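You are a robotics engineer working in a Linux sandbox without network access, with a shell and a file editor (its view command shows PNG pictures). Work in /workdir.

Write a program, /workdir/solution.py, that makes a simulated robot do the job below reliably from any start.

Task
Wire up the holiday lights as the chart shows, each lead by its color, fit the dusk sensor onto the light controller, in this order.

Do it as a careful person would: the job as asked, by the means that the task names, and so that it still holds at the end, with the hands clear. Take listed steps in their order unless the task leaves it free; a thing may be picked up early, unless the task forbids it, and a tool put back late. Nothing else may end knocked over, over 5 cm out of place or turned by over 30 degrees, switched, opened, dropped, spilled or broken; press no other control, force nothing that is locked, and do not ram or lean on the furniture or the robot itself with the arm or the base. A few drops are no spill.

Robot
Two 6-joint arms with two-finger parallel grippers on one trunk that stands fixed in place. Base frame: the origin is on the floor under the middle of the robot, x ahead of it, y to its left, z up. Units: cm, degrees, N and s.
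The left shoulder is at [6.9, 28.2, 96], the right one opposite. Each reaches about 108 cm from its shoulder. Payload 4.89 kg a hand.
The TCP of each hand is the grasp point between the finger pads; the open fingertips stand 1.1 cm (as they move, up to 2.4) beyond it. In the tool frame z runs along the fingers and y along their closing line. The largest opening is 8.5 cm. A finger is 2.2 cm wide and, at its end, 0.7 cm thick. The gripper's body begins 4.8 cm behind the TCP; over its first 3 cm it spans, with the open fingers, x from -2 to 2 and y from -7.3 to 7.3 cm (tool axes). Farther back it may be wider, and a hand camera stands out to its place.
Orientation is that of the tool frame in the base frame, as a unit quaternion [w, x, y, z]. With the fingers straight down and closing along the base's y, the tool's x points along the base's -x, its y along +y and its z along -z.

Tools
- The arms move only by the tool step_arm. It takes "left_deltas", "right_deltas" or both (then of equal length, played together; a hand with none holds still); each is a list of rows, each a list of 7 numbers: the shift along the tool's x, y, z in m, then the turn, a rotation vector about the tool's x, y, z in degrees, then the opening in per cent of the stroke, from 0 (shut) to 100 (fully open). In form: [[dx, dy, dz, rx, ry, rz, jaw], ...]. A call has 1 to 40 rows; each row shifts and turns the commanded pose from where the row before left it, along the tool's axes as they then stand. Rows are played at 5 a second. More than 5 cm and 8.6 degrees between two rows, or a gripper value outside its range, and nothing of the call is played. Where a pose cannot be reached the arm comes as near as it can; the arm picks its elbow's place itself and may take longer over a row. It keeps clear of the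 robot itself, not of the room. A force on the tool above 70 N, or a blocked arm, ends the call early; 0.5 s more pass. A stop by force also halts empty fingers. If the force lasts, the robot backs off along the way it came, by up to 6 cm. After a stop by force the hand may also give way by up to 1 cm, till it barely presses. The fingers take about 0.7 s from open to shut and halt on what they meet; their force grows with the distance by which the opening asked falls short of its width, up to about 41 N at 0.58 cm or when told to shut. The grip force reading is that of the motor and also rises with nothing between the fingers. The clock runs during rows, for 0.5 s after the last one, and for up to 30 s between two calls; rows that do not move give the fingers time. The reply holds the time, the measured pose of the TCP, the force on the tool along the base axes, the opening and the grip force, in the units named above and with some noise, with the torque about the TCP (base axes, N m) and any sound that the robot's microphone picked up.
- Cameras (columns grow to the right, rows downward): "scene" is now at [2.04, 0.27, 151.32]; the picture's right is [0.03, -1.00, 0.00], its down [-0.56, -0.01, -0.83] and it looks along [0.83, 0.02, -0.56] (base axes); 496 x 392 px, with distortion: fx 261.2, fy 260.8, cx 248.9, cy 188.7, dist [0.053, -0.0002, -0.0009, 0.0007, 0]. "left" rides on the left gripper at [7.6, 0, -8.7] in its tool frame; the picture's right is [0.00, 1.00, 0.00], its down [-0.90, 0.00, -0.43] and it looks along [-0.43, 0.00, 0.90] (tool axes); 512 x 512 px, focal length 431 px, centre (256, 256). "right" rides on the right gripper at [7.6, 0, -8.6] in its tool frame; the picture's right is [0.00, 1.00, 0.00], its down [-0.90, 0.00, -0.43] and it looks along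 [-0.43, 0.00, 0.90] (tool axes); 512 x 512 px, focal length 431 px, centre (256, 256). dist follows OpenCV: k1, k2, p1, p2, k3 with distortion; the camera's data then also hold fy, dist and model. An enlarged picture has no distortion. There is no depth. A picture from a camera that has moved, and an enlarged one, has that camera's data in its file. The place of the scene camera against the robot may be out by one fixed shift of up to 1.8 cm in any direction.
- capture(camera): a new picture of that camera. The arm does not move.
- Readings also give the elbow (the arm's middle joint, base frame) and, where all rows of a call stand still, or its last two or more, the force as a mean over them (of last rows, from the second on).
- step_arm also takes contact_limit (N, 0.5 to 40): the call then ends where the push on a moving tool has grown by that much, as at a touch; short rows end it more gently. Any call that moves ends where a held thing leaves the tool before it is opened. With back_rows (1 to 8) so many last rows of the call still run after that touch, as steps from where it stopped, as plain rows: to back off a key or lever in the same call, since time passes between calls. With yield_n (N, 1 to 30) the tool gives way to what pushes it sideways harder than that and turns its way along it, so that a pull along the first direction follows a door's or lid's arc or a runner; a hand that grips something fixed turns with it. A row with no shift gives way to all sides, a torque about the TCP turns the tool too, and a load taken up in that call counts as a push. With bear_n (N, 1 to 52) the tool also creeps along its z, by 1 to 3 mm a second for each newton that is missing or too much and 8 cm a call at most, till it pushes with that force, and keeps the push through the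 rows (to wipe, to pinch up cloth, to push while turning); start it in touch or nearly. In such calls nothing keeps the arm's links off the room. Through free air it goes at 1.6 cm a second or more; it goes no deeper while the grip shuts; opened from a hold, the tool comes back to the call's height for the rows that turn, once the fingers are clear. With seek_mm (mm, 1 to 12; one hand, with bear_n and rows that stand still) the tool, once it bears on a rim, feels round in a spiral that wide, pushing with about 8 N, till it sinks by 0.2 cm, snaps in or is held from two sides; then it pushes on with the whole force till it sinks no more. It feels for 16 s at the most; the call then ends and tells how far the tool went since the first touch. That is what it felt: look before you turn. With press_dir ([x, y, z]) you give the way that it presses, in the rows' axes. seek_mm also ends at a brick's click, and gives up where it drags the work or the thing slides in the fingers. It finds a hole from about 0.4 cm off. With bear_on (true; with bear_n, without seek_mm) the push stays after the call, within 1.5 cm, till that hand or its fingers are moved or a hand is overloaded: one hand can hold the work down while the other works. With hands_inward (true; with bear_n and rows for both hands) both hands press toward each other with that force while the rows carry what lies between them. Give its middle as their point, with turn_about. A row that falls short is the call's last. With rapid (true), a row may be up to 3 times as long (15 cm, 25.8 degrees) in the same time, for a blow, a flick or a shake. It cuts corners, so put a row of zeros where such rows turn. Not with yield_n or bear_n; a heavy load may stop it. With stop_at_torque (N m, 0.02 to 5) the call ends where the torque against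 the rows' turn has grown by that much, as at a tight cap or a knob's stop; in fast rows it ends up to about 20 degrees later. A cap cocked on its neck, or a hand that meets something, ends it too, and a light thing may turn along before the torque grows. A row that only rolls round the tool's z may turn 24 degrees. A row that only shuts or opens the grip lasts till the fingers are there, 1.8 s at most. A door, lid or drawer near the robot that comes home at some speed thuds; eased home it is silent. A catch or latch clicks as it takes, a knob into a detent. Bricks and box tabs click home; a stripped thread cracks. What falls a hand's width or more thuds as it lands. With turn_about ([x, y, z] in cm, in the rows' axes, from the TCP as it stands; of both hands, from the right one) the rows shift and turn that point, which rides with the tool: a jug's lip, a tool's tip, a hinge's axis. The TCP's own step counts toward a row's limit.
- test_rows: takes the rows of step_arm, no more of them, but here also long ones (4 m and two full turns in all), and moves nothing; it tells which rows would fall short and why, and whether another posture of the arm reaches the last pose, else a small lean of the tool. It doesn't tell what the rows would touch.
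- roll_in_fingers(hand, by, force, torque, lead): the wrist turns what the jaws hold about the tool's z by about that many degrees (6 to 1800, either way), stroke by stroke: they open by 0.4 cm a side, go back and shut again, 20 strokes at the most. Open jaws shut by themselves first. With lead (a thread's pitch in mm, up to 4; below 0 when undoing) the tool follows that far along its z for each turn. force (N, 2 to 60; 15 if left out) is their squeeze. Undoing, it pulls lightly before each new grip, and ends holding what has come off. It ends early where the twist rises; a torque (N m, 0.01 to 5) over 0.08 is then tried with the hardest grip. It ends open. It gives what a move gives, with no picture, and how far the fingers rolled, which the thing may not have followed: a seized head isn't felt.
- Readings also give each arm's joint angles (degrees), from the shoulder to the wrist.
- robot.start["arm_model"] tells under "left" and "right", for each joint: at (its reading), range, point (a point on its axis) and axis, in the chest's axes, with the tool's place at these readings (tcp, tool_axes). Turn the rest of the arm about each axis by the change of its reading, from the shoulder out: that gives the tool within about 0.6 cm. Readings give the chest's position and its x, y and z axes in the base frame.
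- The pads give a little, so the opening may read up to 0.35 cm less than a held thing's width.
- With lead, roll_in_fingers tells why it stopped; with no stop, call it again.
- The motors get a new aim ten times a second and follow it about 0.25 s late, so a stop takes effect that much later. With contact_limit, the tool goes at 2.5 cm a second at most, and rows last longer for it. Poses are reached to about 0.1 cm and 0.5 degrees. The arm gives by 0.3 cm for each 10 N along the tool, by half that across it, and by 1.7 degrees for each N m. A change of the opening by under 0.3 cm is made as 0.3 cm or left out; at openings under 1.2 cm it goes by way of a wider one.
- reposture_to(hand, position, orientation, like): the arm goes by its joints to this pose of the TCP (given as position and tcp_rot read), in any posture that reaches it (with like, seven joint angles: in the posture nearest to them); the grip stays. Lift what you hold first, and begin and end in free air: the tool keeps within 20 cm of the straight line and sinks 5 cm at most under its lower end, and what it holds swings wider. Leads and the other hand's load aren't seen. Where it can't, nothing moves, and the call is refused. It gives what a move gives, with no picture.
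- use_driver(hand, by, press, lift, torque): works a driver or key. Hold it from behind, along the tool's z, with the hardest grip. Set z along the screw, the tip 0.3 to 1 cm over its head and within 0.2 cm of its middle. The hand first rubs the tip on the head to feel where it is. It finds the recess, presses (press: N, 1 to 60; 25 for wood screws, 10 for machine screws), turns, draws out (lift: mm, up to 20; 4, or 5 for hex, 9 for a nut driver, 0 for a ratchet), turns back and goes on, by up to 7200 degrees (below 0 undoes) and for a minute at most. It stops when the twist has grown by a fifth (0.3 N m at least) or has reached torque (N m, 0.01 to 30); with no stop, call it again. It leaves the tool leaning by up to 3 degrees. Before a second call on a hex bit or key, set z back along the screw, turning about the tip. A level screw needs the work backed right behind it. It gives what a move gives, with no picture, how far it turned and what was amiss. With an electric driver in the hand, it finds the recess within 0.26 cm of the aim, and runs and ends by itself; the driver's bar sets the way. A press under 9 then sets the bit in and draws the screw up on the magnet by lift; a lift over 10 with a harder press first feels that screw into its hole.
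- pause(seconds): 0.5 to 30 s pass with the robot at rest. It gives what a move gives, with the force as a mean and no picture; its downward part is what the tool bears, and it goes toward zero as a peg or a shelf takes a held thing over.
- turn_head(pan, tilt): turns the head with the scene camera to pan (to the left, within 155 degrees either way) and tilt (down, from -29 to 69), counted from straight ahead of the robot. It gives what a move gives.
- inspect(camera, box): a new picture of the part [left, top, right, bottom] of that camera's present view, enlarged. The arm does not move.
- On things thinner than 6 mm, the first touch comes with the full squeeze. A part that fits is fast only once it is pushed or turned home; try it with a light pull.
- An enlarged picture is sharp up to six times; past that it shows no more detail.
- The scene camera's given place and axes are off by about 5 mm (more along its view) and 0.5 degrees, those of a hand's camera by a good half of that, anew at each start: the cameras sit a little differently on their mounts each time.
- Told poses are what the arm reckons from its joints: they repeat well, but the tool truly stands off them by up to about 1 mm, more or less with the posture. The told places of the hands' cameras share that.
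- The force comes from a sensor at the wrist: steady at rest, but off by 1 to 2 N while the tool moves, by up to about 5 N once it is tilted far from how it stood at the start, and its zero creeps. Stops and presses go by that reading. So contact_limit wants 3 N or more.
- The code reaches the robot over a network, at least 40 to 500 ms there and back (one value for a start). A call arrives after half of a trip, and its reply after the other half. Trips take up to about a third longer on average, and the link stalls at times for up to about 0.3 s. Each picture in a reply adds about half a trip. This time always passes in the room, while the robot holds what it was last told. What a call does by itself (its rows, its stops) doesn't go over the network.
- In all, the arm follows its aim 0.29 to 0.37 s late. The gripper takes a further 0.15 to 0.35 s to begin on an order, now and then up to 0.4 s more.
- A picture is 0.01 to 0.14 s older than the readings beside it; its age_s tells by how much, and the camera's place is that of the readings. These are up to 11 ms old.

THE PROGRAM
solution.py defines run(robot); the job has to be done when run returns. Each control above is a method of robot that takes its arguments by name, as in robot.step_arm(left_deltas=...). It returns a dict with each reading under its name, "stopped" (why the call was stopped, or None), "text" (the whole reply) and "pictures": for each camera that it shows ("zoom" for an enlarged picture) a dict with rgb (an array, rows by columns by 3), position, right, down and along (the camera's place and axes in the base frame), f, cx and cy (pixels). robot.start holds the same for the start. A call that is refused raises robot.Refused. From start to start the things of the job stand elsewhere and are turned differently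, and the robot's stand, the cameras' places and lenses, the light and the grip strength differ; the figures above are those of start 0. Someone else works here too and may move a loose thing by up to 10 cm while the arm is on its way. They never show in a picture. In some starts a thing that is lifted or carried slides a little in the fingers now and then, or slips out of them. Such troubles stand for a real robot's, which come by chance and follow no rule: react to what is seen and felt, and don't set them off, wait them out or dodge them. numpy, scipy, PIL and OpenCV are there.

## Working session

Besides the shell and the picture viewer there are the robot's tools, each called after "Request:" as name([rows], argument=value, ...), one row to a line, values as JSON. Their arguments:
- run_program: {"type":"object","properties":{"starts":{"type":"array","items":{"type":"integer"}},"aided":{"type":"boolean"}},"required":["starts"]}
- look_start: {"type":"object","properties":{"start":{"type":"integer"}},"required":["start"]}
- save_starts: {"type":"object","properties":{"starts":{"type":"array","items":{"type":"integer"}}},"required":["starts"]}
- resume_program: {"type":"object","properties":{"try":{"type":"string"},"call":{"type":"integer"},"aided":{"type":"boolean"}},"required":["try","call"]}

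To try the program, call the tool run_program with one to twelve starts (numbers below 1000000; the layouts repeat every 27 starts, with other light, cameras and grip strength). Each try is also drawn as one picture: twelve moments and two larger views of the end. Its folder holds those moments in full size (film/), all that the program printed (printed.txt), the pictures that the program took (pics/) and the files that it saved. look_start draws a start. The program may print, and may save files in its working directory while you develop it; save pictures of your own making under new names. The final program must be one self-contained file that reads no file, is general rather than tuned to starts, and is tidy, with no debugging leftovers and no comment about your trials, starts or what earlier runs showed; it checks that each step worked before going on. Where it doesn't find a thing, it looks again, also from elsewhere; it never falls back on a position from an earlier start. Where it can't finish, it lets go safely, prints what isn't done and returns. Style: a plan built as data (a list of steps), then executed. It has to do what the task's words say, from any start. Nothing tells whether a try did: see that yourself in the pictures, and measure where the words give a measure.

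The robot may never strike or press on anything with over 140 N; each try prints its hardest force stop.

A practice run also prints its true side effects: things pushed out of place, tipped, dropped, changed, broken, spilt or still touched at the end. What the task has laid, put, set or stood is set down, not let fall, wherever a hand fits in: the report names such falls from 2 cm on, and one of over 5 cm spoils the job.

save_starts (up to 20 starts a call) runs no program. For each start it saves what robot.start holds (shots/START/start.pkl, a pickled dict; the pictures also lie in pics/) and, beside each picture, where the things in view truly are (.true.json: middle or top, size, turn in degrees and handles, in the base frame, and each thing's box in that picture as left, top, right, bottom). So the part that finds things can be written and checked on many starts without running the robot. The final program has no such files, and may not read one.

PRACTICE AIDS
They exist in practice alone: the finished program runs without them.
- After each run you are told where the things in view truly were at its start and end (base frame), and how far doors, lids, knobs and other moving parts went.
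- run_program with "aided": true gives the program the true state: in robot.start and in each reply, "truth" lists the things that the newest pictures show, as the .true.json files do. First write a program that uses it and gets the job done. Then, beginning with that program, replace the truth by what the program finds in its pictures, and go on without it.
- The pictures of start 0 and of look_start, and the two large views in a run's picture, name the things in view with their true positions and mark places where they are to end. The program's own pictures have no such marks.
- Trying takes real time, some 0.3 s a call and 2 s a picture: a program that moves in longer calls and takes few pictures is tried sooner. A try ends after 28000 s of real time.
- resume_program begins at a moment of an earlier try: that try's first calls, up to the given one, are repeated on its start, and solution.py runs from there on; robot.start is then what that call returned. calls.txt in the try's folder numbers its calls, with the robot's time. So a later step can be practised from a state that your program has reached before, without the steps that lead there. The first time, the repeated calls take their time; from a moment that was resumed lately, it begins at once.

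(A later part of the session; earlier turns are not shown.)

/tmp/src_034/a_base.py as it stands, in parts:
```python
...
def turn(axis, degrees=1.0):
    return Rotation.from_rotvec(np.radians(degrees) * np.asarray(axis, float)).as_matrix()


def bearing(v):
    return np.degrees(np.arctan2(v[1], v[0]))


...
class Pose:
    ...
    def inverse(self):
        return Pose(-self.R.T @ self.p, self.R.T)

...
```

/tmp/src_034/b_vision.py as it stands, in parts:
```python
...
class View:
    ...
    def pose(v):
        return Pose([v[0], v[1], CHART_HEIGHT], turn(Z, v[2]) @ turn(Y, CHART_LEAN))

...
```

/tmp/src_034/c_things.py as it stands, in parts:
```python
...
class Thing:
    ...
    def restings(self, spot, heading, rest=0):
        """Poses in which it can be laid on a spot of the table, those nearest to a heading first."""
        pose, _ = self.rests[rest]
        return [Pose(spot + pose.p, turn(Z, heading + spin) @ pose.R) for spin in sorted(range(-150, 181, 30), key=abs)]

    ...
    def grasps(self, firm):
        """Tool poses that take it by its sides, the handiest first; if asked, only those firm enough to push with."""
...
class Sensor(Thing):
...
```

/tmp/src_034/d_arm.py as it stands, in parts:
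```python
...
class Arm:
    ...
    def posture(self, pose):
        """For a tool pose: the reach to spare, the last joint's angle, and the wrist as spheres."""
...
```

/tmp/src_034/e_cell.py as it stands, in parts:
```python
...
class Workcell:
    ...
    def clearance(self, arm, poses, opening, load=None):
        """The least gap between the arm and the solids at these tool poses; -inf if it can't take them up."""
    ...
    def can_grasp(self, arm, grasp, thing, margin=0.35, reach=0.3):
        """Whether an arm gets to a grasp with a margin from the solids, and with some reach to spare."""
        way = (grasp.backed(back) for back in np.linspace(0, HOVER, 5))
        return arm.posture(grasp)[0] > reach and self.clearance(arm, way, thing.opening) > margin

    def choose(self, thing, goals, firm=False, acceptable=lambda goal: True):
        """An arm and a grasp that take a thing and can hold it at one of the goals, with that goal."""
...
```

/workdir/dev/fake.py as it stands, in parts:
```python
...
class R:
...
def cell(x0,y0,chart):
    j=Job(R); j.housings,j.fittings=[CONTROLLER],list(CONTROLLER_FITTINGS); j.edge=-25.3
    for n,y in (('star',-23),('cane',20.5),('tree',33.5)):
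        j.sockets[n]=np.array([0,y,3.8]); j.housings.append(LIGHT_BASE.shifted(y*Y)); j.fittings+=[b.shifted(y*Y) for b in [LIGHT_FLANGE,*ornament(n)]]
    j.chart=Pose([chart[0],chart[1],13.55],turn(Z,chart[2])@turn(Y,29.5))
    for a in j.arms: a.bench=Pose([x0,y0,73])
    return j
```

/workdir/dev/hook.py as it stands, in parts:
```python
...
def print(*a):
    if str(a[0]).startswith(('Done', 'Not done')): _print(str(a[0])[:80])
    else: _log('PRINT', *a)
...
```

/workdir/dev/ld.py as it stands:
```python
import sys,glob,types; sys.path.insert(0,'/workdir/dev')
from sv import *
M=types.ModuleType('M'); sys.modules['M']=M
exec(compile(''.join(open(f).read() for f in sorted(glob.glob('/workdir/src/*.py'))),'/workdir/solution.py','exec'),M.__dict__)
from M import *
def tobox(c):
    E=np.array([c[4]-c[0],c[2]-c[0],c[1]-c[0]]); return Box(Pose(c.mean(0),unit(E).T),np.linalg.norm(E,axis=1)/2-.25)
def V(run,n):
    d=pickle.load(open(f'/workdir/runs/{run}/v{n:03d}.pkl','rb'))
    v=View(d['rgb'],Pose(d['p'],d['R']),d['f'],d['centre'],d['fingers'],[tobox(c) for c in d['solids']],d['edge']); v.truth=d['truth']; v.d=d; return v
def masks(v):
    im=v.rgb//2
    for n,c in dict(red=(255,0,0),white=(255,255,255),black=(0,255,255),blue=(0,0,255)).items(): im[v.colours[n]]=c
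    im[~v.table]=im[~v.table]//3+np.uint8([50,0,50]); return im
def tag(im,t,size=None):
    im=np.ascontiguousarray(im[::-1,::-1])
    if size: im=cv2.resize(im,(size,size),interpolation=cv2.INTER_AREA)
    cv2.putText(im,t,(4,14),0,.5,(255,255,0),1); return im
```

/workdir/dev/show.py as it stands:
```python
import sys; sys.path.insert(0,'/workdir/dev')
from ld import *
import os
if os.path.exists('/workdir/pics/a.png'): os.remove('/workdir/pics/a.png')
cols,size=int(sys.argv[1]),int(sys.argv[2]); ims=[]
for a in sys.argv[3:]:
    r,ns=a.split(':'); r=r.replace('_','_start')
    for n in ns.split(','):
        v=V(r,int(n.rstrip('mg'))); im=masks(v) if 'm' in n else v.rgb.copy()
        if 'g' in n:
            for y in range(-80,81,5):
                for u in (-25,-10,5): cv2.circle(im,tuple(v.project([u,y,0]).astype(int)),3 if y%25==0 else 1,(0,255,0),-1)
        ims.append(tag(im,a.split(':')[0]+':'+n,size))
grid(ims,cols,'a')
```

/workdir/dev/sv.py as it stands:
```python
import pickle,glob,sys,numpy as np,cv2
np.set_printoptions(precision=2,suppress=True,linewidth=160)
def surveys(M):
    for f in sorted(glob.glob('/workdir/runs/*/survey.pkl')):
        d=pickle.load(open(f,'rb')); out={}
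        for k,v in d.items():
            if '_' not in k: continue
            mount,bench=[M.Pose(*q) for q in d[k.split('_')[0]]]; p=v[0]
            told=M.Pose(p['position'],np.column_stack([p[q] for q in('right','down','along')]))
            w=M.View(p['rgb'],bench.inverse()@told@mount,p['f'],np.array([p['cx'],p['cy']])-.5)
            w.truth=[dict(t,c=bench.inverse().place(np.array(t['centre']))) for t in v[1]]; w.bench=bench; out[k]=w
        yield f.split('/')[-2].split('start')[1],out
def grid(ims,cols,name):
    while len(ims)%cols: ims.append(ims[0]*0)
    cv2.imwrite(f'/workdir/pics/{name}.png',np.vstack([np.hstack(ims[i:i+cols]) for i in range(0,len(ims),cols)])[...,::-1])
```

```bash
cd /workdir; ls runs | tail -14; grep -v '^\[[0-9]*\]     \.' runs/036_start1151/log.txt | grep -n -A200 'INJECT' | cut -c1-150 | tail -120; cat dev/fake.py; cat /tmp/t6.py
```

```text
035_start1183
035_start1210
036_start1134
036_start1136
036_start1138
036_start1141
036_start1143
036_start1144
036_start1146
036_start1148
036_start1149
036_start1150
036_start1151
036_start1155
340-[1605]  take blue sensor [-11.35 -45.93   1.4 ] hd180 up-1 mis0.02
341-[1613]   look 126 right
342-[1613]    found blue sensor [-11.39 -45.98   1.4 ] hd180 up-1 mis0.01
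343-[1625]  took right hold [ 0.05 -0.    1.61] goal [-12.9 -54.    1.4] 150
344-[1644]   look 127 right
345-[1644]    found blue sensor [-12.87 -53.92   1.4 ] hd180 up-1 mis0.02
346-[1646]   look 128 right
347-[1646]  take blue sensor [-12.87 -53.92   1.4 ] hd180 up-1 mis0.02
348-[1654]   look 129 right
349-[1654]    found blue sensor [-12.87 -53.95   1.4 ] hd180 up-1 mis0.01
350-[1666]  took right hold [0.15 0.   1.4 ] goal [-11.4 -46.    1.4] 150
351-[1684]   look 130 right
352-[1684]    found blue sensor [-11.44 -45.91   1.4 ] hd180 up-1 mis0.01
353-[1686]   look 131 right
354-[1686]  take blue sensor [-11.44 -45.91   1.4 ] hd180 up-1 mis0.01
355-[1694]   look 132 right
356-[1694]    found blue sensor [-11.49 -45.93   1.4 ] hd180 up-1 mis0.01
357-[1706]  took right hold [0.06 0.   1.52] goal [-12.9 -54.    1.4] 150
358-[1725]   look 133 right
359-[1725]    found blue sensor [-12.79 -53.93   1.4 ] hd180 up-1 mis0.02
360-[1725]  take blue sensor [-12.79 -53.93   1.4 ] hd180 up-1 mis0.02
361-[1725] SETBACK no grasp suits the blue sensor
362-[1725] PRINT fit the dusk sensor: no grasp suits the blue sensor
363-[1725]  let_go
364-[1725] STEP fit the dusk sensor cpu91
365-[1727]   look 134 right
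366-[1727]    found blue sensor [-12.79 -53.91   1.4 ] hd180 up-1 mis0.02
367-[1729]   look 135 right
368-[1729]  take blue sensor [-12.79 -53.91   1.4 ] hd180 up-1 mis0.02
369-[1737]   look 136 right
370-[1737]    found blue sensor [-12.83 -53.98   1.4 ] hd180 up-1 mis0.01
371-[1750] SETBACK the blue sensor slipped out of the fingers
372-[1750] PRINT fit the dusk sensor: the blue sensor slipped out of the fingers
373-[1750]  let_go
374-[1752] STEP fit the dusk sensor cpu95
375-[1757]   look 137 right
376-[1757]    found blue sensor [-13.52 -53.86   1.4 ] hd180 up-1 mis0.02
377-[1759]   look 138 right
378-[1759]  take blue sensor [-13.52 -53.86   1.4 ] hd180 up-1 mis0.02
379-[1769]   look 139 right
380-[1769]    found blue sensor [-14.48 -53.93   1.7 ] hd-115 up0 mis0.13
381-[1773]   look 140 right
382-[1773]    found blue sensor [-13.68 -54.03   1.4 ] hd180 up-1 mis0.03
383-[1776]   look 141 right
384-[1776]    found blue sensor [-14.57 -53.9    1.7 ] hd-117 up0 mis0.13
385-[1780]   look 142 right
386-[1780]    found blue sensor [-13.67 -54.     1.4 ] hd180 up-1 mis0.04
387-[1780] SETBACK the blue sensor is seen elsewhere each time
388-[1780] PRINT fit the dusk sensor: the blue sensor is seen elsewhere each time
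389-[1780]  let_go
390-[1780] STEP fit the dusk sensor cpu98
391-[1788]   look 143 right
392-[1788]    found blue sensor [-13.54 -53.86   1.4 ] hd180 up-1 mis0.02
393-[1790]   look 144 right
394-[1790]  take blue sensor [-13.54 -53.86   1.4 ] hd180 up-1 mis0.02
395-[1800]   look 145 right
396-[1800]    found blue sensor [-14.53 -53.92   1.7 ] hd-116 up0 mis0.12
397-[1804]   look 146 right
398-[1804]    found blue sensor [-13.69 -53.96   1.4 ] hd180 up-1 mis0.03
399-[1808]   look 147 right
400-[1808]    found blue sensor [-14.44 -53.92   1.7 ] hd-115 up0 mis0.13
401-[1811]   look 148 right
402-[1811]    found blue sensor [-13.7  -53.97   1.4 ] hd180 up-1 mis0.03
403-[1811] SETBACK the blue sensor is seen elsewhere each time
404-[1811] PRINT fit the dusk sensor: the blue sensor is seen elsewhere each time
405-[1811]  let_go
406-[1811] STEP fit the dusk sensor cpu102
407-[1819]   look 149 right
408-[1819]    found blue sensor [-13.56 -53.86   1.4 ] hd180 up-1 mis0.02
409-[1821]   look 150 right
410-[1821]  take blue sensor [-13.56 -53.86   1.4 ] hd180 up-1 mis0.02
411-[1831]   look 151 right
412-[1831]    found blue sensor [-14.52 -53.92   1.7 ] hd-116 up0 mis0.13
413-[1835]   look 152 right
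414-[1835]    found blue sensor [-13.71 -54.01   1.4 ] hd180 up-1 mis0.03
415-[1839]   look 153 right
416-[1839]    found blue sensor [-14.44 -53.93   1.7 ] hd-117 up0 mis0.12
417-[1842]   look 154 right
418-[1842]    found blue sensor [-13.69 -54.     1.4 ] hd180 up-1 mis0.04
419-[1842] SETBACK the blue sensor is seen elsewhere each time
420-[1842] PRINT fit the dusk sensor: the blue sensor is seen elsewhere each time
421-[1842]  let_go
422-[1842] STEP fit the dusk sensor cpu105
423-[1850]   look 155 right
424-[1850]    found blue sensor [-13.55 -53.85   1.4 ] hd180 up-1 mis0.02
425-[1852]   look 156 right
426-[1852]  take blue sensor [-13.55 -53.85   1.4 ] hd180 up-1 mis0.02
427-[1862]   look 157 right
428-[1862]    found blue sensor [-14.56 -53.99   1.7 ] hd125 up0 mis0.13
429-[1873]   look 158 right
430-[1873]    found blue sensor [-13.72 -53.85   1.4 ] hd180 up-1 mis0.04
431-[1883]   look 159 right
432-[1883]    found blue sensor [-14.55 -54.02   1.7 ] hd123 up0 mis0.12
433-[1892]   look 160 right
434-[1892]    found blue sensor [-13.7  -53.85   1.4 ] hd180 up-1 mis0.04
435-[1892] SETBACK the blue sensor is seen elsewhere each time
436-[1892] PRINT fit the dusk sensor: the blue sensor is seen elsewhere each time
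437-[1892]  let_go
438-[1892] STEP fit the dusk sensor cpu109
439-[1900]   look 161 right
440-[1900]    found blue sensor [-13.53 -53.88   1.4 ] hd180 up-1 mis0.02
441-[1902]   look 162 right
442-[1902]  take blue sensor [-13.53 -53.88   1.4 ] hd180 up-1 mis0.02
443-[1912]   look 163 right
444-[1912]    found blue sensor [-14.49 -53.92   1.7 ] hd-117 up0 mis0.12
445-[1916]   look 164 right
446-[1916]    found blue sensor [-13.69 -53.99   1.4 ] hd180 up-1 mis0.04
447-[1920]   look 165 right
448-[1920]    found blue sensor [-14.48 -53.89   1.7 ] hd-117 up0 mis0.12
449-[1923]   look 166 right
450-[1923]    found blue sensor [-13.7  -53.99   1.4 ] hd180 up-1 mis0.04
451-[1923] SETBACK the blue sensor is seen elsewhere each time
452-[1923] PRINT fit the dusk sensor: the blue sensor is seen elsewhere each time
453-[1923]  let_go
454-[1923] STEP fit the dusk sensor cpu112
455-[1930]   look 167 right
456-[1930]    found blue sensor [-13.54 -53.86   1.4 ] hd180 up-1 mis0.02
457-[1933]   look 168 right
458-[1933]  take blue sensor [-13.54 -53.86   1.4 ] hd180 up-1 mis0.02
459-[1943]   look 169 right
from ld import *
class R:
    start={}
    class Refused(Exception): pass
def cell(x0,y0,chart):
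    j=Job(R); j.housings,j.fittings=[CONTROLLER],list(CONTROLLER_FITTINGS); j.edge=-25.3
    for n,y in (('star',-23),('cane',20.5),('tree',33.5)):
        j.sockets[n]=np.array([0,y,3.8]); j.housings.append(LIGHT_BASE.shifted(y*Y)); j.fittings+=[b.shifted(y*Y) for b in [LIGHT_FLANGE,*ornament(n)]]
    j.chart=Pose([chart[0],chart[1],13.55],turn(Z,chart[2])@turn(Y,29.5))
    for a in j.arms: a.bench=Pose([x0,y0,73])
    return j
import sys,time; sys.path.insert(0,'/workdir/dev')
from fake import *
np.set_printoptions(precision=1,suppress=True)
seats = [Pose(POST_SEAT + SENSOR_HALF * Z, turn(Z, spin)) for spin in sorted(range(-165, 181, 15), key=abs)]
rng=np.random.default_rng(int(sys.argv[1]))
def sim(j,s):
    hops=[]
    j.looks=lambda aims: []
    def spots(views,c,ideal,room):
        P=lattice(np.arange(j.edge + 5, 14, 1.5), np.arange(-66, 67, 2.0), 0).reshape(-1, 3)
        r=np.minimum(np.linalg.norm((P-cur[0].pose.p)[:,:2],axis=1)-2.5, np.min([b.distance(P) for b in j.housings],0)-1)
        o=np.argsort(np.linalg.norm(P - ideal, axis=1) - 5 * np.minimum(r, room + 2)); return P[o][r[o]>room]
    j.bare_spots=spots; cur=[s]
    def take(t,goals,**k):
        c=j.choose(t,goals,**k)
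        if not c: raise Awkward('x')
        return c[0],c[2]
    j.take=take
    def lay(arm,goal): cur[0]=Sensor('blue',goal); hops.append(f"{goal.p[0]:.0f}:{goal.R[2,2]:.0f}")
    j.lay_down=lay
    for _ in range(5):
        if j.choose(cur[0],seats,firm=True): return True,hops
        try: j.set_aside(cur[0])
        except Awkward: return False,hops
    return False,hops
n=ok=0
for k in range(70):
    x0,y0=rng.choice([83,83,83,88]),rng.choice([0,5,10,-10,-20]); j=cell(x0,y0,(rng.uniform(27,32),rng.uniform(-12,0),rng.uniform(-14,14)))
    rest=rng.choice([0,1,1,2]); p=np.array([rng.uniform(-15,16),rng.uniform(-48,-4),0]); lev=0
    for b in j.housings:
        if b.distance(p+3*Z)<-0.5: lev=b.top
    r=Sensor.rests[rest][0]; h=rng.uniform(-180,180); s=Sensor('blue',Pose(p+lev*Z+r.p,turn(Z,h)@r.R),lev)
    if min(b.distance(s.pose.p) for b in j.solids)<(1.39 if lev else 1.8): continue
    t=time.time(); good,hops=sim(j,s); n+=1; ok+=good
    if not good or len(hops)>2 or time.time()-t>8: print(good,x0,y0,rest,s.pose.p,round(h),hops,round(time.time()-t,1))
print(ok,n)
```

```bash
cd /workdir; cat dev/ld.py; grep -v '^\[[0-9]*\]     \.' runs/036_start1151/log.txt | grep -A400 'INJECT' | cut -c1-150 | head -90; cat > /tmp/t7.py <<'E'
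import sys,time; sys.path.insert(0,'/workdir/dev')
from fake import *
np.set_printoptions(precision=1,suppress=True)
for x0,y0 in ((88,5),(83,0),(88,-10),(88,-20),(83,-20),(88,10)):
    j=cell(x0,y0,(30,-5,0))
    print(x0,y0)
    for y in (-35,-40,-46,-54,-62):
        out=[]
        for x in (-8,-11.4,-14,-17,-20):
            s=Sensor('blue',Pose([-11.4,-46,1.4],turn(Y,180)))
            spot=np.array([x,y,0.])
            def leads_on(pose):
                laid=replace(s,pose=pose); return j.choose(laid,s.restings(pose.p*(1,1,0),0,0))
            g=s.restings(spot,0,1)
            out.append(f"{int(bool(j.choose(s,g)))}{int(bool(j.choose(s,g,acceptable=leads_on)))}")
        print(y,out)
E
python /tmp/t7.py
```

```text
import sys,glob,types; sys.path.insert(0,'/workdir/dev')
from sv import *
M=types.ModuleType('M'); sys.modules['M']=M
exec(compile(''.join(open(f).read() for f in sorted(glob.glob('/workdir/src/*.py'))),'/workdir/solution.py','exec'),M.__dict__)
from M import *
def tobox(c):
    E=np.array([c[4]-c[0],c[2]-c[0],c[1]-c[0]]); return Box(Pose(c.mean(0),unit(E).T),np.linalg.norm(E,axis=1)/2-.25)
def V(run,n):
    d=pickle.load(open(f'/workdir/runs/{run}/v{n:03d}.pkl','rb'))
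    v=View(d['rgb'],Pose(d['p'],d['R']),d['f'],d['centre'],d['fingers'],[tobox(c) for c in d['solids']],d['edge']); v.truth=d['truth']; v.d=d; return v
def masks(v):
    im=v.rgb//2
    for n,c in dict(red=(255,0,0),white=(255,255,255),black=(0,255,255),blue=(0,0,255)).items(): im[v.colours[n]]=c
    im[~v.table]=im[~v.table]//3+np.uint8([50,0,50]); return im
def tag(im,t,size=None):
    im=np.ascontiguousarray(im[::-1,::-1])
    if size: im=cv2.resize(im,(size,size),interpolation=cv2.INTER_AREA)
    cv2.putText(im,t,(4,14),0,.5,(255,255,0),1); return im
[692] SETBACK INJECT A [  3. -39.  17.]
[696] SETBACK the blue sensor slipped out of the fingers
[696] PRINT fit the dusk sensor: the blue sensor slipped out of the fingers
[696]  let_go
[698] STEP fit the dusk sensor cpu22
[703]   look 57 right
[703]    found blue sensor [ 12.92 -40.8    1.7 ] hd-155 up0 mis0.07
[705]   look 58 right
[705]  take blue sensor [ 12.92 -40.8    1.7 ] hd-155 up0 mis0.07
[714]   look 59 right
[714]    found blue sensor [ 12.9  -40.88   1.7 ] hd-156 up0 mis0.05
[726]  took right hold [-0.48 -0.    1.63] goal [  2.1 -40.    1.4] 0
[757]   look 60 right
[757]    found blue sensor [  1.8  -39.81   1.4 ] hd0 up1 mis0.07
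[757]  take blue sensor [  1.8  -39.81   1.4 ] hd0 up1 mis0.07
[762]   look 61 right
[762]    found blue sensor [  1.88 -39.84   1.4 ] hd0 up1 mis0.03
[774]  took right hold [0.1 0.  1.5] goal [ 7.  -7.   8.6] 0
[789] SETBACK INJECT A [  3. -18.  14.]
[793] SETBACK the blue sensor slipped out of the fingers
[793] PRINT fit the dusk sensor: the blue sensor slipped out of the fingers
[793]  let_go
[795] STEP fit the dusk sensor cpu24
[800]   look 62 right
[803]   look 63 right
[806]   look 64 right
[806]    found blue sensor [-12.06 -10.78   1.4 ] hd180 up-1 mis0.02
[810]   look 65 right
[810]  take blue sensor [-12.06 -10.78   1.4 ] hd180 up-1 mis0.02
[818]   look 66 right
[818]    found blue sensor [-12.12 -10.8    1.4 ] hd180 up-1 mis0.01
[831]  took right hold [0.07 0.   1.57] goal [-11.4 -46.    1.4] 150
[860]   look 67 right
[860]    found blue sensor [-11.34 -45.93   1.4 ] hd180 up-1 mis0.02
[862]   look 68 right
[862]  take blue sensor [-11.34 -45.93   1.4 ] hd180 up-1 mis0.02
[870]   look 69 right
[870]    found blue sensor [-11.41 -45.97   1.4 ] hd180 up-1 mis0.01
[882]  took right hold [0.08 0.   1.52] goal [-12.9 -54.    1.4] 150
[900]   look 70 right
[900]    found blue sensor [-12.79 -53.98   1.4 ] hd180 up-1 mis0.02
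[902]   look 71 right
[902]  take blue sensor [-12.79 -53.98   1.4 ] hd180 up-1 mis0.02
[910]   look 72 right
[910]    found blue sensor [-12.83 -54.     1.4 ] hd180 up-1 mis0.01
[922]  took right hold [ 0.11 -0.    1.53] goal [-11.4 -46.    1.4] 150
[941]   look 73 right
[941]    found blue sensor [-11.32 -45.93   1.4 ] hd180 up-1 mis0.02
[943]   look 74 right
[943]  take blue sensor [-11.32 -45.93   1.4 ] hd180 up-1 mis0.02
[950]   look 75 right
[950]    found blue sensor [-11.35 -45.98   1.4 ] hd180 up-1 mis0.01
[962]  took right hold [0.1  0.   1.48] goal [-12.9 -54.    1.4] 150
[981]   look 76 right
[981]    found blue sensor [-12.94 -53.89   1.4 ] hd180 up-1 mis0.02
[983]   look 77 right
[983]  take blue sensor [-12.94 -53.89   1.4 ] hd180 up-1 mis0.02
[991]   look 78 right
[991]    found blue sensor [-12.97 -53.93   1.4 ] hd180 up-1 mis0.01
[1003]  took right hold [ 0.01 -0.    1.49] goal [-11.4 -46.    1.4] 150
[1021]   look 79 right
[1021]    found blue sensor [-11.39 -45.96   1.4 ] hd180 up-1 mis0.02
[1021]  take blue sensor [-11.39 -45.96   1.4 ] hd180 up-1 mis0.02
[1021] SETBACK no grasp suits the blue sensor
[1021] PRINT fit the dusk sensor: no grasp suits the blue sensor
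[1021]  let_go
[1021] STEP fit the dusk sensor cpu40
[1023]   look 80 right
[1023]    found blue sensor [-11.38 -45.94   1.4 ] hd180 up-1 mis0.01
[1025]   look 81 right
[1025]  take blue sensor [-11.38 -45.94   1.4 ] hd180 up-1 mis0.01
[1033]   look 82 right
[1033]    found blue sensor [-11.42 -46.     1.4 ] hd180 up-1 mis0.01
[1045]  took right hold [0.19 0.   1.53] goal [-12.9 -54.    1.4] 150
[1064]   look 83 right
[1064]    found blue sensor [-12.9  -53.92   1.4 ] hd180 up-1 mis0.01
[1066]   look 84 right
[1066]  take blue sensor [-12.9  -53.92   1.4 ] hd180 up-1 mis0.01
[1074]   look 85 right
[1074]    found blue sensor [-12.91 -53.99   1.4 ] hd180 up-1 mis0.01
[1086]  took right hold [ 0.05 -0.    1.51] goal [-11.4 -46.    1.4] 150
[1104]   look 86 right
[1104]    found blue sensor [-11.34 -45.98   1.4 ] hd180 up-1 mis0.02
[1106]   look 87 right
[1106]  take blue sensor [-11.34 -45.98   1.4 ] hd180 up-1 mis0.02
[1113]   look 88 right
[1113]    found blue sensor [-11.35 -46.05   1.4 ] hd180 up-1 mis0.01
[1125]  took right hold [ 0.07 -0.    1.5 ] goal [-17.4 -52.    1.4] 180
[1143]   look 89 right
[1143]    found blue sensor [-17.5  -51.94   1.4 ] hd180 up-1 mis0.02
88 5
-35 ['00', '00', '00', '00', '00']
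-40 ['00', '00', '00', '00', '00']
-46 ['00', '00', '00', '00', '00']
-54 ['00', '00', '00', '00', '00']
-62 ['00', '00', '00', '00', '00']
83 0
-35 ['11', '11', '11', '11', '11']
-40 ['11', '11', '11', '11', '11']
-46 ['11', '11', '11', '11', '11']
-54 ['11', '11', '11', '11', '11']
-62 ['11', '11', '11', '11', '11']
88 -10
-35 ['00', '00', '00', '00', '00']
-40 ['00', '00', '00', '00', '00']
-46 ['00', '00', '00', '00', '00']
-54 ['00', '00', '00', '00', '00']
-62 ['00', '00', '00', '00', '00']
88 -20
-35 ['00', '00', '00', '00', '00']
-40 ['00', '00', '00', '00', '00']
-46 ['00', '00', '00', '00', '00']
-54 ['00', '00', '00', '00', '00']
-62 ['00', '00', '00', '00', '00']
83 -20
-35 ['11', '11', '11', '11', '11']
-40 ['11', '11', '11', '11', '11']
-46 ['11', '11', '11', '11', '11']
-54 ['11', '11', '11', '11', '11']
-62 ['11', '11', '11', '11', '11']
88 10
-35 ['00', '00', '00', '00', '00']
-40 ['00', '00', '00', '00', '00']
-46 ['00', '00', '00', '00', '00']
-54 ['00', '00', '00', '00', '00']
-62 ['00', '00', '00', '00', '00']
```

```bash
cd /workdir; cat > /tmp/t8.py <<'E'
import sys,time; sys.path.insert(0,'/workdir/dev')
from fake import *
np.set_printoptions(precision=2,suppress=True)
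def ps(p): return f"{p.p} hd{bearing(-p.R[:,0]):.0f} z{p.R[:,2]}"
for x0,y0 in ((88,5),(83,0)):
    j=cell(x0,y0,(30,-5,0))
    s=Sensor('blue',Pose([-11.4,-46,1.4],turn(Y,180)))
    g=s.restings(np.array([-14,-54,0.]),0,1)
    c=j.choose(s,g)
    if c: print(c[0].name,ps(c[1]),ps(c[2]@s.pose.inverse()@c[1]))
    ups=np.array([q.R[2] for q in g]); n=0
    for grasp in s.grasps(False):
        hold=s.pose.inverse()@grasp
        fa=np.flatnonzero((ups @ hold.R[:, 2] < -0.64) & (np.abs(ups @ hold.R[:, 1]) < 0.15))
        if len(fa):
            a=j.arms[1]; n+=1
            if n%6==0: print(ps(grasp),j.can_grasp(a,grasp,s),np.round(a.posture(grasp)[:2]),round(j.clearance(a,[grasp],4.6),2), sum(j.can_grasp(a,g[k]@hold,s,reach=2) for k in fa))
E
python /tmp/t8.py
```

```text
[-10.56 -46.06   3.69] hd-172 z[-0.65  0.05 -0.76] False [   3. -167.] 1.63 8
[-10.56 -46.     3.7 ] hd-0 z[-0.64  0.   -0.77] False [3. 6.] 1.9 9
[-10.56 -46.06   3.69] hd8 z[-0.65  0.05 -0.76] False [ 3. 13.] 1.63 9
[-10.53 -46.09   3.67] hd174 z[-0.67  0.07 -0.74] False [   2. -178.] -inf 10
[-10.53 -46.05   3.67] hd177 z[-0.67  0.04 -0.74] False [   2. -176.] -inf 9
[-10.53 -46.     3.67] hd-0 z[-0.67  0.   -0.74] False [2. 6.] 1.89 9
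[-10.53 -45.95   3.67] hd3 z[-0.67 -0.04 -0.74] False [2. 8.] 1.89 9
[-10.53 -46.09   3.67] hd-6 z[-0.67  0.07 -0.74] False [2. 2.] 1.89 10
[-10.5  -46.09   3.64] hd174 z[-0.69  0.07 -0.72] False [   1. -178.] -inf 10
[-10.5  -46.05   3.64] hd177 z[-0.69  0.04 -0.72] False [   1. -176.] -inf 10
[-10.5  -46.     3.64] hd-0 z[-0.69  0.   -0.72] False [1. 6.] 1.88 10
[-10.5  -45.95   3.64] hd3 z[-0.69 -0.04 -0.72] False [1. 8.] 1.88 9
[-10.5  -46.09   3.64] hd-6 z[-0.69  0.07 -0.72] False [1. 2.] 1.88 10
[-10.47 -46.1    3.6 ] hd174 z[-0.72  0.08 -0.69] False [   0. -178.] -inf 10
[-10.47 -46.05   3.6 ] hd177 z[-0.72  0.04 -0.69] False [   0. -176.] -inf 10
[-10.46 -46.     3.6 ] hd-0 z[-0.72  0.   -0.69] False [0. 6.] 1.88 10
[-10.47 -45.95   3.6 ] hd3 z[-0.72 -0.04 -0.69] False [0. 7.] 1.88 10
[-10.47 -45.9    3.6 ] hd6 z[-0.72 -0.08 -0.69] False [1. 9.] 1.88 9
right [-10.53 -46.     3.07] hd-0 z[-0.67  0.   -0.74] [-15.67 -54.     2.57] hd-0 z[ 0.74  0.   -0.67]
[-10.56 -46.06   3.69] hd-172 z[-0.65  0.05 -0.76] True [   8. -164.] 1.63 9
[-10.56 -46.     3.7 ] hd-0 z[-0.64  0.   -0.77] True [8. 9.] 1.9 10
[-10.56 -46.06   3.69] hd8 z[-0.65  0.05 -0.76] True [ 8. 16.] 1.63 10
[-10.53 -46.09   3.67] hd174 z[-0.67  0.07 -0.74] False [   7. -175.] -inf 10
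[-10.53 -46.05   3.67] hd177 z[-0.67  0.04 -0.74] False [   7. -173.] -inf 9
[-10.53 -46.     3.67] hd-0 z[-0.67  0.   -0.74] True [7. 9.] 1.89 10
[-10.53 -45.95   3.67] hd3 z[-0.67 -0.04 -0.74] True [ 7. 11.] 1.89 10
[-10.53 -46.09   3.67] hd-6 z[-0.67  0.07 -0.74] True [7. 5.] 1.89 10
[-10.5  -46.09   3.64] hd174 z[-0.69  0.07 -0.72] False [   6. -175.] -inf 11
[-10.5  -46.05   3.64] hd177 z[-0.69  0.04 -0.72] False [   6. -173.] -inf 11
[-10.5  -46.     3.64] hd-0 z[-0.69  0.   -0.72] True [6. 9.] 1.88 11
[-10.5  -45.95   3.64] hd3 z[-0.69 -0.04 -0.72] True [ 6. 10.] 1.88 11
[-10.5  -46.09   3.64] hd-6 z[-0.69  0.07 -0.72] True [6. 5.] 1.88 10
[-10.47 -46.1    3.6 ] hd174 z[-0.72  0.08 -0.69] False [   5. -175.] -inf 11
[-10.47 -46.05   3.6 ] hd177 z[-0.72  0.04 -0.69] False [   5. -173.] -inf 11
[-10.46 -46.     3.6 ] hd-0 z[-0.72  0.   -0.69] False [5. 8.] 1.88 11
[-10.47 -45.95   3.6 ] hd3 z[-0.72 -0.04 -0.69] True [ 6. 10.] 1.88 11
[-10.47 -45.9    3.6 ] hd6 z[-0.72 -0.08 -0.69] True [ 6. 12.] 1.88 11
```

```bash
cd /workdir; for s in 1143 1144 1149; do echo == $s; grep -v '^\[[0-9]*\]     \.' runs/036_start$s/log.txt | grep -B10 'SETBACK the blue sensor is seen elsewhere' | grep -v look | cut -c1-110 | head -14; done; grep -h -B10 'SETBACK the .* plug is seen elsewhere' <(cat runs/03[0-5]*/log.txt | grep -v '^\[[0-9]*\]     \.') | grep -v look | head -20; python dev/sum.py 036 | cut -c1-420
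```

```text
== 1143
[1043]  take blue sensor [ -9.97 -39.96   1.7 ] hd0 up0 mis0.01
[1048]    found blue sensor [-10.05 -39.95   1.7 ] hd179 up0 mis0.10
[1052]    found blue sensor [-10.03 -40.01   1.7 ] hd0 up0 mis0.01
[1055]    found blue sensor [-10.04 -39.96   1.7 ] hd180 up0 mis0.10
[1058]    found blue sensor [-10.08 -40.01   1.7 ] hd-1 up0 mis0.01
[1058] SETBACK the blue sensor is seen elsewhere each time
--
[1065]  take blue sensor [ -9.96 -39.96   1.7 ] hd0 up0 mis0.02
[1069]    found blue sensor [-10.02 -39.93   1.7 ] hd-180 up0 mis0.10
[1073]    found blue sensor [-10.04 -40.     1.7 ] hd-1 up0 mis0.01
[1076]    found blue sensor [-10.02 -39.97   1.7 ] hd179 up0 mis0.10
[1080]    found blue sensor [-10.03 -39.99   1.7 ] hd-0 up0 mis0.01
[1080] SETBACK the blue sensor is seen elsewhere each time
--
== 1144
[760]  take blue sensor [-11.53 -47.96   1.7 ] hd20 up0 mis0.01
[764]    found blue sensor [-11.57 -47.93   1.7 ] hd-162 up0 mis0.10
[770]    found blue sensor [-11.55 -47.93   1.7 ] hd19 up0 mis0.01
[776]    found blue sensor [-11.57 -47.94   1.7 ] hd-162 up0 mis0.10
[782]    found blue sensor [-11.55 -47.92   1.7 ] hd19 up0 mis0.01
[782] SETBACK the blue sensor is seen elsewhere each time
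--
[792]  take blue sensor [-11.55 -47.94   1.7 ] hd20 up0 mis0.01
[796]    found blue sensor [-11.59 -47.91   1.7 ] hd-161 up0 mis0.10
[803]    found blue sensor [-11.56 -47.91   1.7 ] hd19 up0 mis0.01
[809]    found blue sensor [-11.57 -47.97   1.7 ] hd-162 up0 mis0.10
[815]    found blue sensor [-11.6  -47.91   1.7 ] hd19 up0 mis0.01
[815] SETBACK the blue sensor is seen elsewhere each time
--
== 1149
[838]  take blue sensor [-11.25 -48.03   1.7 ] hd-0 up0 mis0.01
[842]    found blue sensor [-11.31 -48.03   1.7 ] hd-180 up0 mis0.10
[848]    found blue sensor [-11.26 -48.1    1.7 ] hd-1 up0 mis0.01
[854]    found blue sensor [-11.34 -48.03   1.7 ] hd179 up0 mis0.10
[861]    found blue sensor [-11.28 -48.1    1.7 ] hd-1 up0 mis0.01
[861] SETBACK the blue sensor is seen elsewhere each time
--
[871]  take blue sensor [-11.25 -48.04   1.7 ] hd1 up0 mis0.01
[876]    found blue sensor [-11.32 -48.02   1.7 ] hd180 up0 mis0.09
[883]    found blue sensor [-11.3  -48.09   1.7 ] hd-1 up0 mis0.01
[889]    found blue sensor [-11.32 -48.05   1.7 ] hd-179 up0 mis0.10
[895]    found blue sensor [-11.28 -48.1    1.7 ] hd-1 up0 mis0.01
[895] SETBACK the blue sensor is seen elsewhere each time
--
036_start1134 ^^ok1 ^ok1 ^^ok1 ^ok1 ^^ok1 ^ok1 ^
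  !632 v57 fit dusk sensor: INJECT A [ -0. -38.  17.]; 
  !635 v57 fit dusk sensor: the blue sensor slipped out of the fingers; 
  !643 v59 fit dusk sensor: no grasp suits the blue sensor; + + + + + + + + + + + + + + + + + +
036_start1136 ^ok1 ^ok1 ^^ok1 ^ok1 ^^ok1 ^ok1 ^
  !717 v55 fit dusk sensor: INJECT B [ -9. -19.   7.]; 
  !720 v55 fit dusk sensor: the blue sensor slipped out of the fingers; ^^^
  !856 v65 fit dusk sensor: the right arm was stopped on its way; + ^+ + 
  !974 v76 fit dusk sensor: the blue sensor is seen elsewhere each time; ^
  !1013 v79 fit dusk sensor: the right arm was stopped on its way; + ^+ + ^+ + ^^+ + ^+ + ^+ + ^+ + 
  !1463 v112 fit dusk sensor: the blue sensor is seen elsewhere each time; (re117)^
  !1513 v117 fit dusk sensor: the right arm was stopped on its way; + ^^+ + ^+ + ^+ + ^+ + ^+ + ^+ + ^+ +
036_start1138 ^^ok1 ^ok1 ^^ok1 ^ok1 ^^ok1 ^ok1 ^
  !691 v57 fit dusk sensor: INJECT B [-3. -7. 11.]; 
  !694 v57 fit dusk sensor: the blue sensor slipped out of the fingers; ^ok1
036_start1141 ^^ok1 ^ok1 ^^ok1 ^ok1 ^ok1 ^ok1 ^
  !627 v56 fit dusk sensor: INJECT B [ -9. -17.   7.]; 
  !631 v56 fit dusk sensor: the blue sensor slipped out of the fingers; ^^+ ^
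  !752 v66 fit dusk sensor: INJECT B [-10. -14.   7.]; 
  !756 v66 fit dusk sensor: the blue sensor slipped out of the fingers; ^ok1
036_start1143 ^^ok1 ^ok1 ^^ok1 ^ok1 ^^ok1 ^ok1 ^
  !678 v58 fit dusk sensor: INJECT A [-7. -7. 13.]; 
  !681 v58 fit dusk sensor: the blue sensor slipped out of the fingers; ^^^
  !802 v68 fit dusk sensor: INJECT A [ -2. -40.   7.]; 
  !805 v68 fit dusk sensor: the blue sensor slipped out of the fingers; ^^^^
  !957 v79 fit dusk sensor: INJECT A [ -8. -35.   9.]; 
  !961 v79 fit dusk sensor: the blue sensor slipped out of the fingers; ^^
  !1058 v92 fit dusk sensor: the blue sensor is seen elsewhere each time; + + + + + + (re133)^^
  !1264 v135 fit dusk sensor: INJECT A [ -3. -25.  12.]; 
  !1268 v135 fit dusk sensor: the blue sensor slipped out of the fingers; ^^
  !1378 v148 fit dusk sensor: the blue sensor is seen elsewhere each time; + ^^
  !1485 v159 fit dusk sensor: INJECT A [ -9. -37.   8.]; 
  !1488 v159 fit dusk sensor: the blue sensor slipped out of the fingers; ^^^^
  !1638 v170 fit dusk sensor: INJECT A [ -9. -37.   8.]; 
  !1641 v170 fit dusk sensor: the blue sensor slipped out of the fingers; ^ok1
036_start1144 ^^ok1 ^ok1 ^^ok1 ^ok1 ^^ok1 ^ok1 ^
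  !646 v58 fit dusk sensor: INJECT A [ -6. -19.  15.]; 
  !650 v58 fit dusk sensor: the blue sensor slipped out of the fingers; 
  !667 v63 fit dusk sensor: no grasp suits the blue sensor; + + + ^
  !782 v86 fit dusk sensor: the blue sensor is seen elsewhere each time; + + + + + + + + + + + + + +
036_start1146 ^ok1 ^ok1 ^^ok1 ^ok1 ^TUG ^^ok1 ^ok1 ^ok1
036_start1148 ^ok1 ^ok1 ^^ok1 ^ok1 ^^ok1 ^ok1 ^
  !632 v54 fit dusk sensor: INJECT B [ -9. -27.   7.]; 
  !635 v54 fit dusk sensor: the blue sensor slipped out of the fingers; ^^
  !742 v60 fit dusk sensor: INJECT B [-6. -7.  9.]; 
  !746 v60 fit dusk sensor: the blue sensor slipped out of the fingers; 
  !780 v66 fit dusk sensor: the fingers did not get hold of the blue sensor; ^
  !820 v70 fit dusk sensor: the right arm was stopped on its way; 
  !855 v75 fit dusk sensor: the blue sensor is not seen from close by; + + + + + + + + + + + + + + +
036_start1149 ^ok1 ^ok1 ^^ok1 ^ok1 ^^ok1 ^ok1 ^
  !628 v54 fit dusk sensor: INJECT B [ -9. -15.   7.]; 
  !631 v54 fit dusk sensor: the blue sensor slipped out of the fingers; ^^
  !724 v59 fit dusk sensor: INJECT B [-4. -7. 11.]; 
  !728 v59 fit dusk sensor: the blue sensor slipped out of the fingers; 
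  !771 v66 fit dusk sensor: the fingers did not get hold of the blue sensor; (re72)^
  !861 v78 fit dusk sensor: the blue sensor is seen elsewhere each time; + + + + ^^
  !1075 v107 fit dusk sensor: INJECT B [ -9. -40.   7.]; 
  !1078 v107 fit dusk sensor: the blue sensor slipped out of the fingers; + ^
  !1191 v122 fit dusk sensor: the blue sensor is seen elsewhere each time; + + + + + (re157)^^
  !1448 v159 fit dusk sensor: INJECT B [ -9. -28.   7.]; 
  !1452 v159 fit dusk sensor: the blue sensor slipped out of the fingers; ^ok1
036_start1150 ^^ok1 ^ok1 ^^ok1 ^ok1 ^^ok1 ^ok1 ^
  !655 v59 fit dusk sensor: INJECT B [ -9. -34.   7.]; 
  !658 v59 fit dusk sensor: the blue sensor slipped out of the fingers; ^
  !694 v63 fit dusk sensor: the right arm was stopped on its way; + ^+ + ^+ + ^+ + ^+ + ^+ + ^+ + ^+ + ^+ + ^+ + ^+ + ^+ + ^+ + ^+ + ^+ + ^+ + ^+ + ^+ + ^+ +
036_start1151 ^ok1 ^^ok1 ^^ok1 ^ok1 ^^ok1 ^ok2 ^
  !692 v56 fit dusk sensor: INJECT A [  3. -39.  17.]; 
  !696 v56 fit dusk sensor: the blue sensor slipped out of the fingers; ^^
  !789 v61 fit dusk sensor: INJECT A [  3. -18.  14.]; 
  !793 v61 fit dusk sensor: the blue sensor slipped out of the fingers; ^^^^^
  !1021 v79 fit dusk sensor: no grasp suits the blue sensor; ^^^^
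  !1170 v91 fit dusk sensor: the blue sensor slipped out of the fingers; ^
  !1214 v93 fit dusk sensor: INJECT A [  3. -16.  16.]; 
  !1217 v93 fit dusk sensor: the blue sensor slipped out of the fingers; ^
  !1270 v99 fit dusk sensor: the right arm was stopped on its way; ^^^^^
  !1520 v117 fit dusk sensor: no grasp suits the blue sensor; ^^^^^+ 
  !1750 v136 fit dusk sensor: the blue sensor slipped out of the fingers; 
  !1780 v142 fit dusk sensor: the blue sensor is seen elsewhere each time; + + + + + + + + + +
036_start1155 ^ok1 ^ok1 ^^ok1 ^ok1 ^^ok1 ^ok1 ^
  !606 v54 fit dusk sensor: INJECT A [  2. -21.  20.]; 
  !609 v54 fit dusk sensor: the blue sensor slipped out of the fingers; ^ok1
```

```bash
cd /workdir; cat dev/lg.sh; dev/lg.sh 036_1150 660 700 | cut -c1-200; dev/lg.sh 036_1136 835 858 | cut -c1-200;  dev/lg.sh 036_1151 1250 1272 | cut -c1-200; dev/lg.sh 036_1148 800 822 | cut -c1-200
```

```text
#!/bin/bash
# lg.sh RUN_START from to [width]
awk -F'[][]' -v a=$2 -v b=$3 '$2>=a && $2<=b' /workdir/runs/${1/_/_start}/log.txt | grep -v PRINT | sed 's/  */ /g; s/stopped in row//; s/(right hand): //; s/(left hand): //; s/blue sensor //' | cut -c1-${4:-150}
[660] . r 4 [ -9. -34.22 7.26] hd0 tilt15 F [0.5 0.1 0.5] w 2.87 
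[660] STEP fit the dusk sensor cpu21
[663] . r 8 [ -1.58 -42.12 29.15] hd-0 tilt8 F [ 0.4 -0.1 0. ] w 2.87 
[665] . r 4 [ -1.58 -42.09 29.15] hd-0 tilt8 F [ 0.3 -0.4 0.3] w 8.52 
[665] look 60 right
[667] . r 6 [-21.49 -42.04 29.17] hd-0 tilt8 F [0.8 0.3 0.3] w 8.52 
[667] look 61 right
[667] found [-11.69 -41.5 1.4 ] hd180 up-1 mis0.01
[669] . r 2 [-18.56 -44.03 29.14] hd0 tilt8 F [ 0.3 -0.1 0.6] w 8.52 
[669] look 62 right
[669] take [-11.69 -41.5 1.4 ] hd180 up-1 mis0.01
[672] . r 4 [-18.56 -44.02 29.14] hd0 tilt8 F [0.2 0. 0.4] w 4.61 
[674] . r 8 [ -6.21 -41.41 8.3 ] hd0 tilt42 F [ 0.5 -3. -2.4] w 4.61 
[674] look 63 right
[674] found [-11.95 -41.51 1.4 ] hd180 up-1 mis0.06
[678] . r 3 [ -9.62 -41.46 4.68] hd0 tilt42 F [ 0.7 -2.7 -2.1] w 4.61 
[681] . r 12 [-11.06 -41.54 3.1 ] hd0 tilt42 F [ 0.7 -2.6 -2. ] w 4.61 
[684] . r 4 [-11.06 -41.55 3.1 ] hd-0 tilt42 F [ 0.6 -2.8 -1.7] w 3.37 
[687] . r 3 [ -7.1 -41.56 7.51] hd-0 tilt42 F [ 0.5 -2.8 -2.5] w 3.37 
[687] took right hold [-0.47 0. 1.86] goal [-11.4 -50. 1.7] 0
[692] . r 13 [-13.07 -49.93 7.01] hd-0 tilt48 F [0.9 2.6 2.5] w 3.37 STOP  13 the force on the tool changed by as much as was asked; the commanded pos
[694] SETBACK the right arm was stopped on its way
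[694] let_go
[698] . r 13 [-11.06 -41.56 7.52] hd-0 tilt42 F [ 0.5 -3.3 -2.5] w 3.37 STOP  13 the force on the tool changed by as much as was asked; the commanded 
[700] SETBACK the right arm was stopped on its way
[838] . r 3 [-10.74 -39.99 4.91] hd0 tilt42 F [ 3.3 0.6 -2.9] w 4.6 
[841] . r 12 [-12.08 -40. 3.23] hd-0 tilt42 F [ 3.2 0.6 -2.8] w 4.6 
[843] . r 4 [-12.07 -40. 3.25] hd-0 tilt42 F [ 3.5 0.5 -2.7] w 3.37 
[847] . r 3 [ -8.11 -39.97 7.63] hd-0 tilt42 F [ 2.4 0.9 -3.4] w 3.37 
[847] took right hold [-0.33 0. 1.78] goal [ 6.6 -42. 1.4] 0
[854] . r 13 [ 5.04 -42.12 6.71] hd-0 tilt48 F [-2.1 2. 1.6] w 3.37 STOP  13 the force on the tool changed by as much as was asked; the commanded pose
[856] SETBACK the right arm was stopped on its way
[856] let_go
[1250] . r 3 [ -1.2 -14.53 4.99] hd-70 tilt15 F [0.6 0.2 2.2] w 4.61 
[1254] . r 13 [ -0.96 -15.01 2.93] hd-70 tilt15 F [0.3 0.3 1.8] w 4.61 
[1256] . r 4 [ -0.96 -15.01 2.95] hd-70 tilt15 F [0.4 0.2 2.6] w 3.37 
[1259] . r 3 [ -1.36 -13.94 7.32] hd-70 tilt15 F [ 0.7 -0.2 1.3] w 3.37 
[1259] took right hold [ 0.05 -0. 1.59] goal [-11.4 -46. 1.4] 150
[1268] . r 22 [-11. -24.39 7.25] hd-80 tilt15 F [3. 2.4 0.7] w 3.37 STOP  11 the force on the tool changed by as much as was asked; the commanded pose
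[1270] SETBACK the right arm was stopped on its way
[1270] let_go
[802] . r 3 [-8.15 -6.44 4.92] hd-10 tilt15 F [0.6 0.8 0.2] w 4.64 
[806] . r 12 [-7.51 -6.71 3.33] hd-10 tilt15 F [ 1.2 -0.2 1.9] w 4.64 STOP  12 the force on the tool changed by as much as was asked; the commanded po
[809] . r 2 [-7.52 -6.71 3.4 ] hd-10 tilt15 F [ 0.5 -0. 0.8] w 4.64 
[811] . r 4 [-7.55 -6.69 3.46] hd-10 tilt15 F [ 0.5 -0.1 2.1] w 3.41 
[814] . r 3 [-8.67 -6.51 7.76] hd-10 tilt15 F [ 1.1 -0.5 -1.2] w 3.41 
[814] took right hold [0.24 0. 2.07] goal [ 7. -7. 8.6] 0
[818] . r 14 [-1.77 -6.91 12.16] hd-10 tilt15 F [-0.9 -3.7 -2.9] w 3.41 STOP  6 the force on the tool changed by as much as was asked; the commanded p
[820] SETBACK the right arm was stopped on its way
[820] let_go
```

```bash
cd /workdir; for f in $(grep -l 'SETBACK the blue sensor slipped' runs/0[23]*/log.txt); do grep -q INJECT $f && continue; echo $f; grep -B3 'SETBACK the blue sensor slipped' $f | grep '    \.' | sed 's/  */ /g' | cut -c1-100;  grep -A14 'SETBACK the blue sensor slipped' $f | grep found | head -2; tail -n 3 $(dirname $f)/printed.txt | cut -c1-60; done 2>/dev/null | head -90
```

```text
runs/033_start1113/log.txt
[592] . r 13 [ 15.55 -11.27 3.63] hd166 tilt40 F [2.5 0. 1.4] w 4.61 
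[594] . r 4 [ 15.55 -11.28 3.6 ] hd166 tilt41 F [ 2.5 -0.7 0.9] w 3.35 
[596] . r 3 [ 13.58 -11.2 6.06] hd166 tilt41 F [ 2.1 -0.2 1.4] w 0.0 STOP stopped in row 2 (right ha
Not done: fit the dusk sensor
runs/034_start1124/log.txt
[556] . r 3 [ 6.88 -46.79 7.16] hd0 tilt25 F [ 1.1 -0.4 -1.7] w 3.37 
[567] . r 34 [ 2.48 -30.16 18.81] hd0 tilt25 F [ 0.8 -0.3 -0.6] w 0.0 thud STOP stopped in row 15 (r
[577]    found blue sensor [-11.29 -68.48   1.7 ] hd108 up0 mis0.08
[580]    found blue sensor [-11.44 -68.34   1.7 ] hd110 up0 mis0.04
Done.
runs/035_start1130/log.txt
[93] . r 3 [ -2.39 -31.71 7.25] hd0 tilt15 F [-0.1 -0.2 -0.1] w 3.37 
[95] . r 8 [ -0.4 -34.12 7.22] hd0 tilt15 F [-0.2 0.2 -0.1] w 0.0 STOP stopped in row 2 (right hand)
[107]    found blue sensor [ -1.39 -32.56   1.4 ] hd0 up1 mis0.05
[107]    found blue sensor [ -1.46 -32.45   1.4 ] hd0 up1 mis0.09
Done.
```

```bash
cd /workdir; dev/lg.sh 036_1144 640 760 | grep -v ' \. ' | head -50; python dev/show.py 3 420 036_1144:62,63 036_1148:66,75,75m 036_1149:66
```

```text
[646] SETBACK INJECT A [ -6. -19. 15.]
[650] SETBACK the slipped out of the fingers
[650] let_go
[652] STEP fit the dusk sensor cpu23
[656] look 59 right
[658] look 60 right
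[658] found [ -4.43 -21.33 1.7 ] hd-84 up0 mis0.36
[662] look 61 right
[662] found [ -4.63 -21.59 1.7 ] hd-113 up0 mis0.26
[664] look 62 right
[664] found [ -4.54 -21.14 1.7 ] hd30 up0 mis0.32
[667] look 63 right
[667] take [ -4.63 -21.59 1.7 ] hd-113 up0 mis0.26
[667] SETBACK no grasp suits the blue sensor
[667] let_go
[667] STEP fit the dusk sensor cpu25
[670] look 64 right
[670] found [ -4.31 -21.34 1.7 ] hd-90 up0 mis0.31
[672] look 65 right
[672] found [ -4.64 -21.6 1.7 ] hd-113 up0 mis0.25
[675] look 66 right
[675] found [ -4.53 -21.13 1.7 ] hd28 up0 mis0.32
[678] look 67 right
[678] take [ -4.64 -21.6 1.7 ] hd-113 up0 mis0.25
[678] SETBACK no grasp suits the blue sensor
[678] let_go
[678] STEP fit the dusk sensor cpu26
[680] look 68 right
[680] found [ -4.34 -21.31 1.7 ] hd-89 up0 mis0.30
[683] look 69 right
[683] found [ -4.59 -21.52 1.7 ] hd-99 up0 mis0.27
[685] look 70 right
[685] found [ -4.55 -21.13 1.7 ] hd27 up0 mis0.31
[688] look 71 right
[688] take [ -4.59 -21.52 1.7 ] hd-99 up0 mis0.27
[688] SETBACK no grasp suits the blue sensor
[688] let_go
[688] STEP fit the dusk sensor cpu27
[691] look 72 right
[691] found [ -4.37 -21.31 1.7 ] hd-91 up0 mis0.28
[693] look 73 right
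[693] found [ -4.59 -21.52 1.7 ] hd-100 up0 mis0.27
[696] look 74 right
[696] found [ -4.55 -21.11 1.7 ] hd29 up0 mis0.32
[698] look 75 right
[698] take [ -4.59 -21.52 1.7 ] hd-100 up0 mis0.27
[698] SETBACK no grasp suits the blue sensor
[698] let_go
[698] STEP fit the dusk sensor cpu29
[701] look 76 right
```

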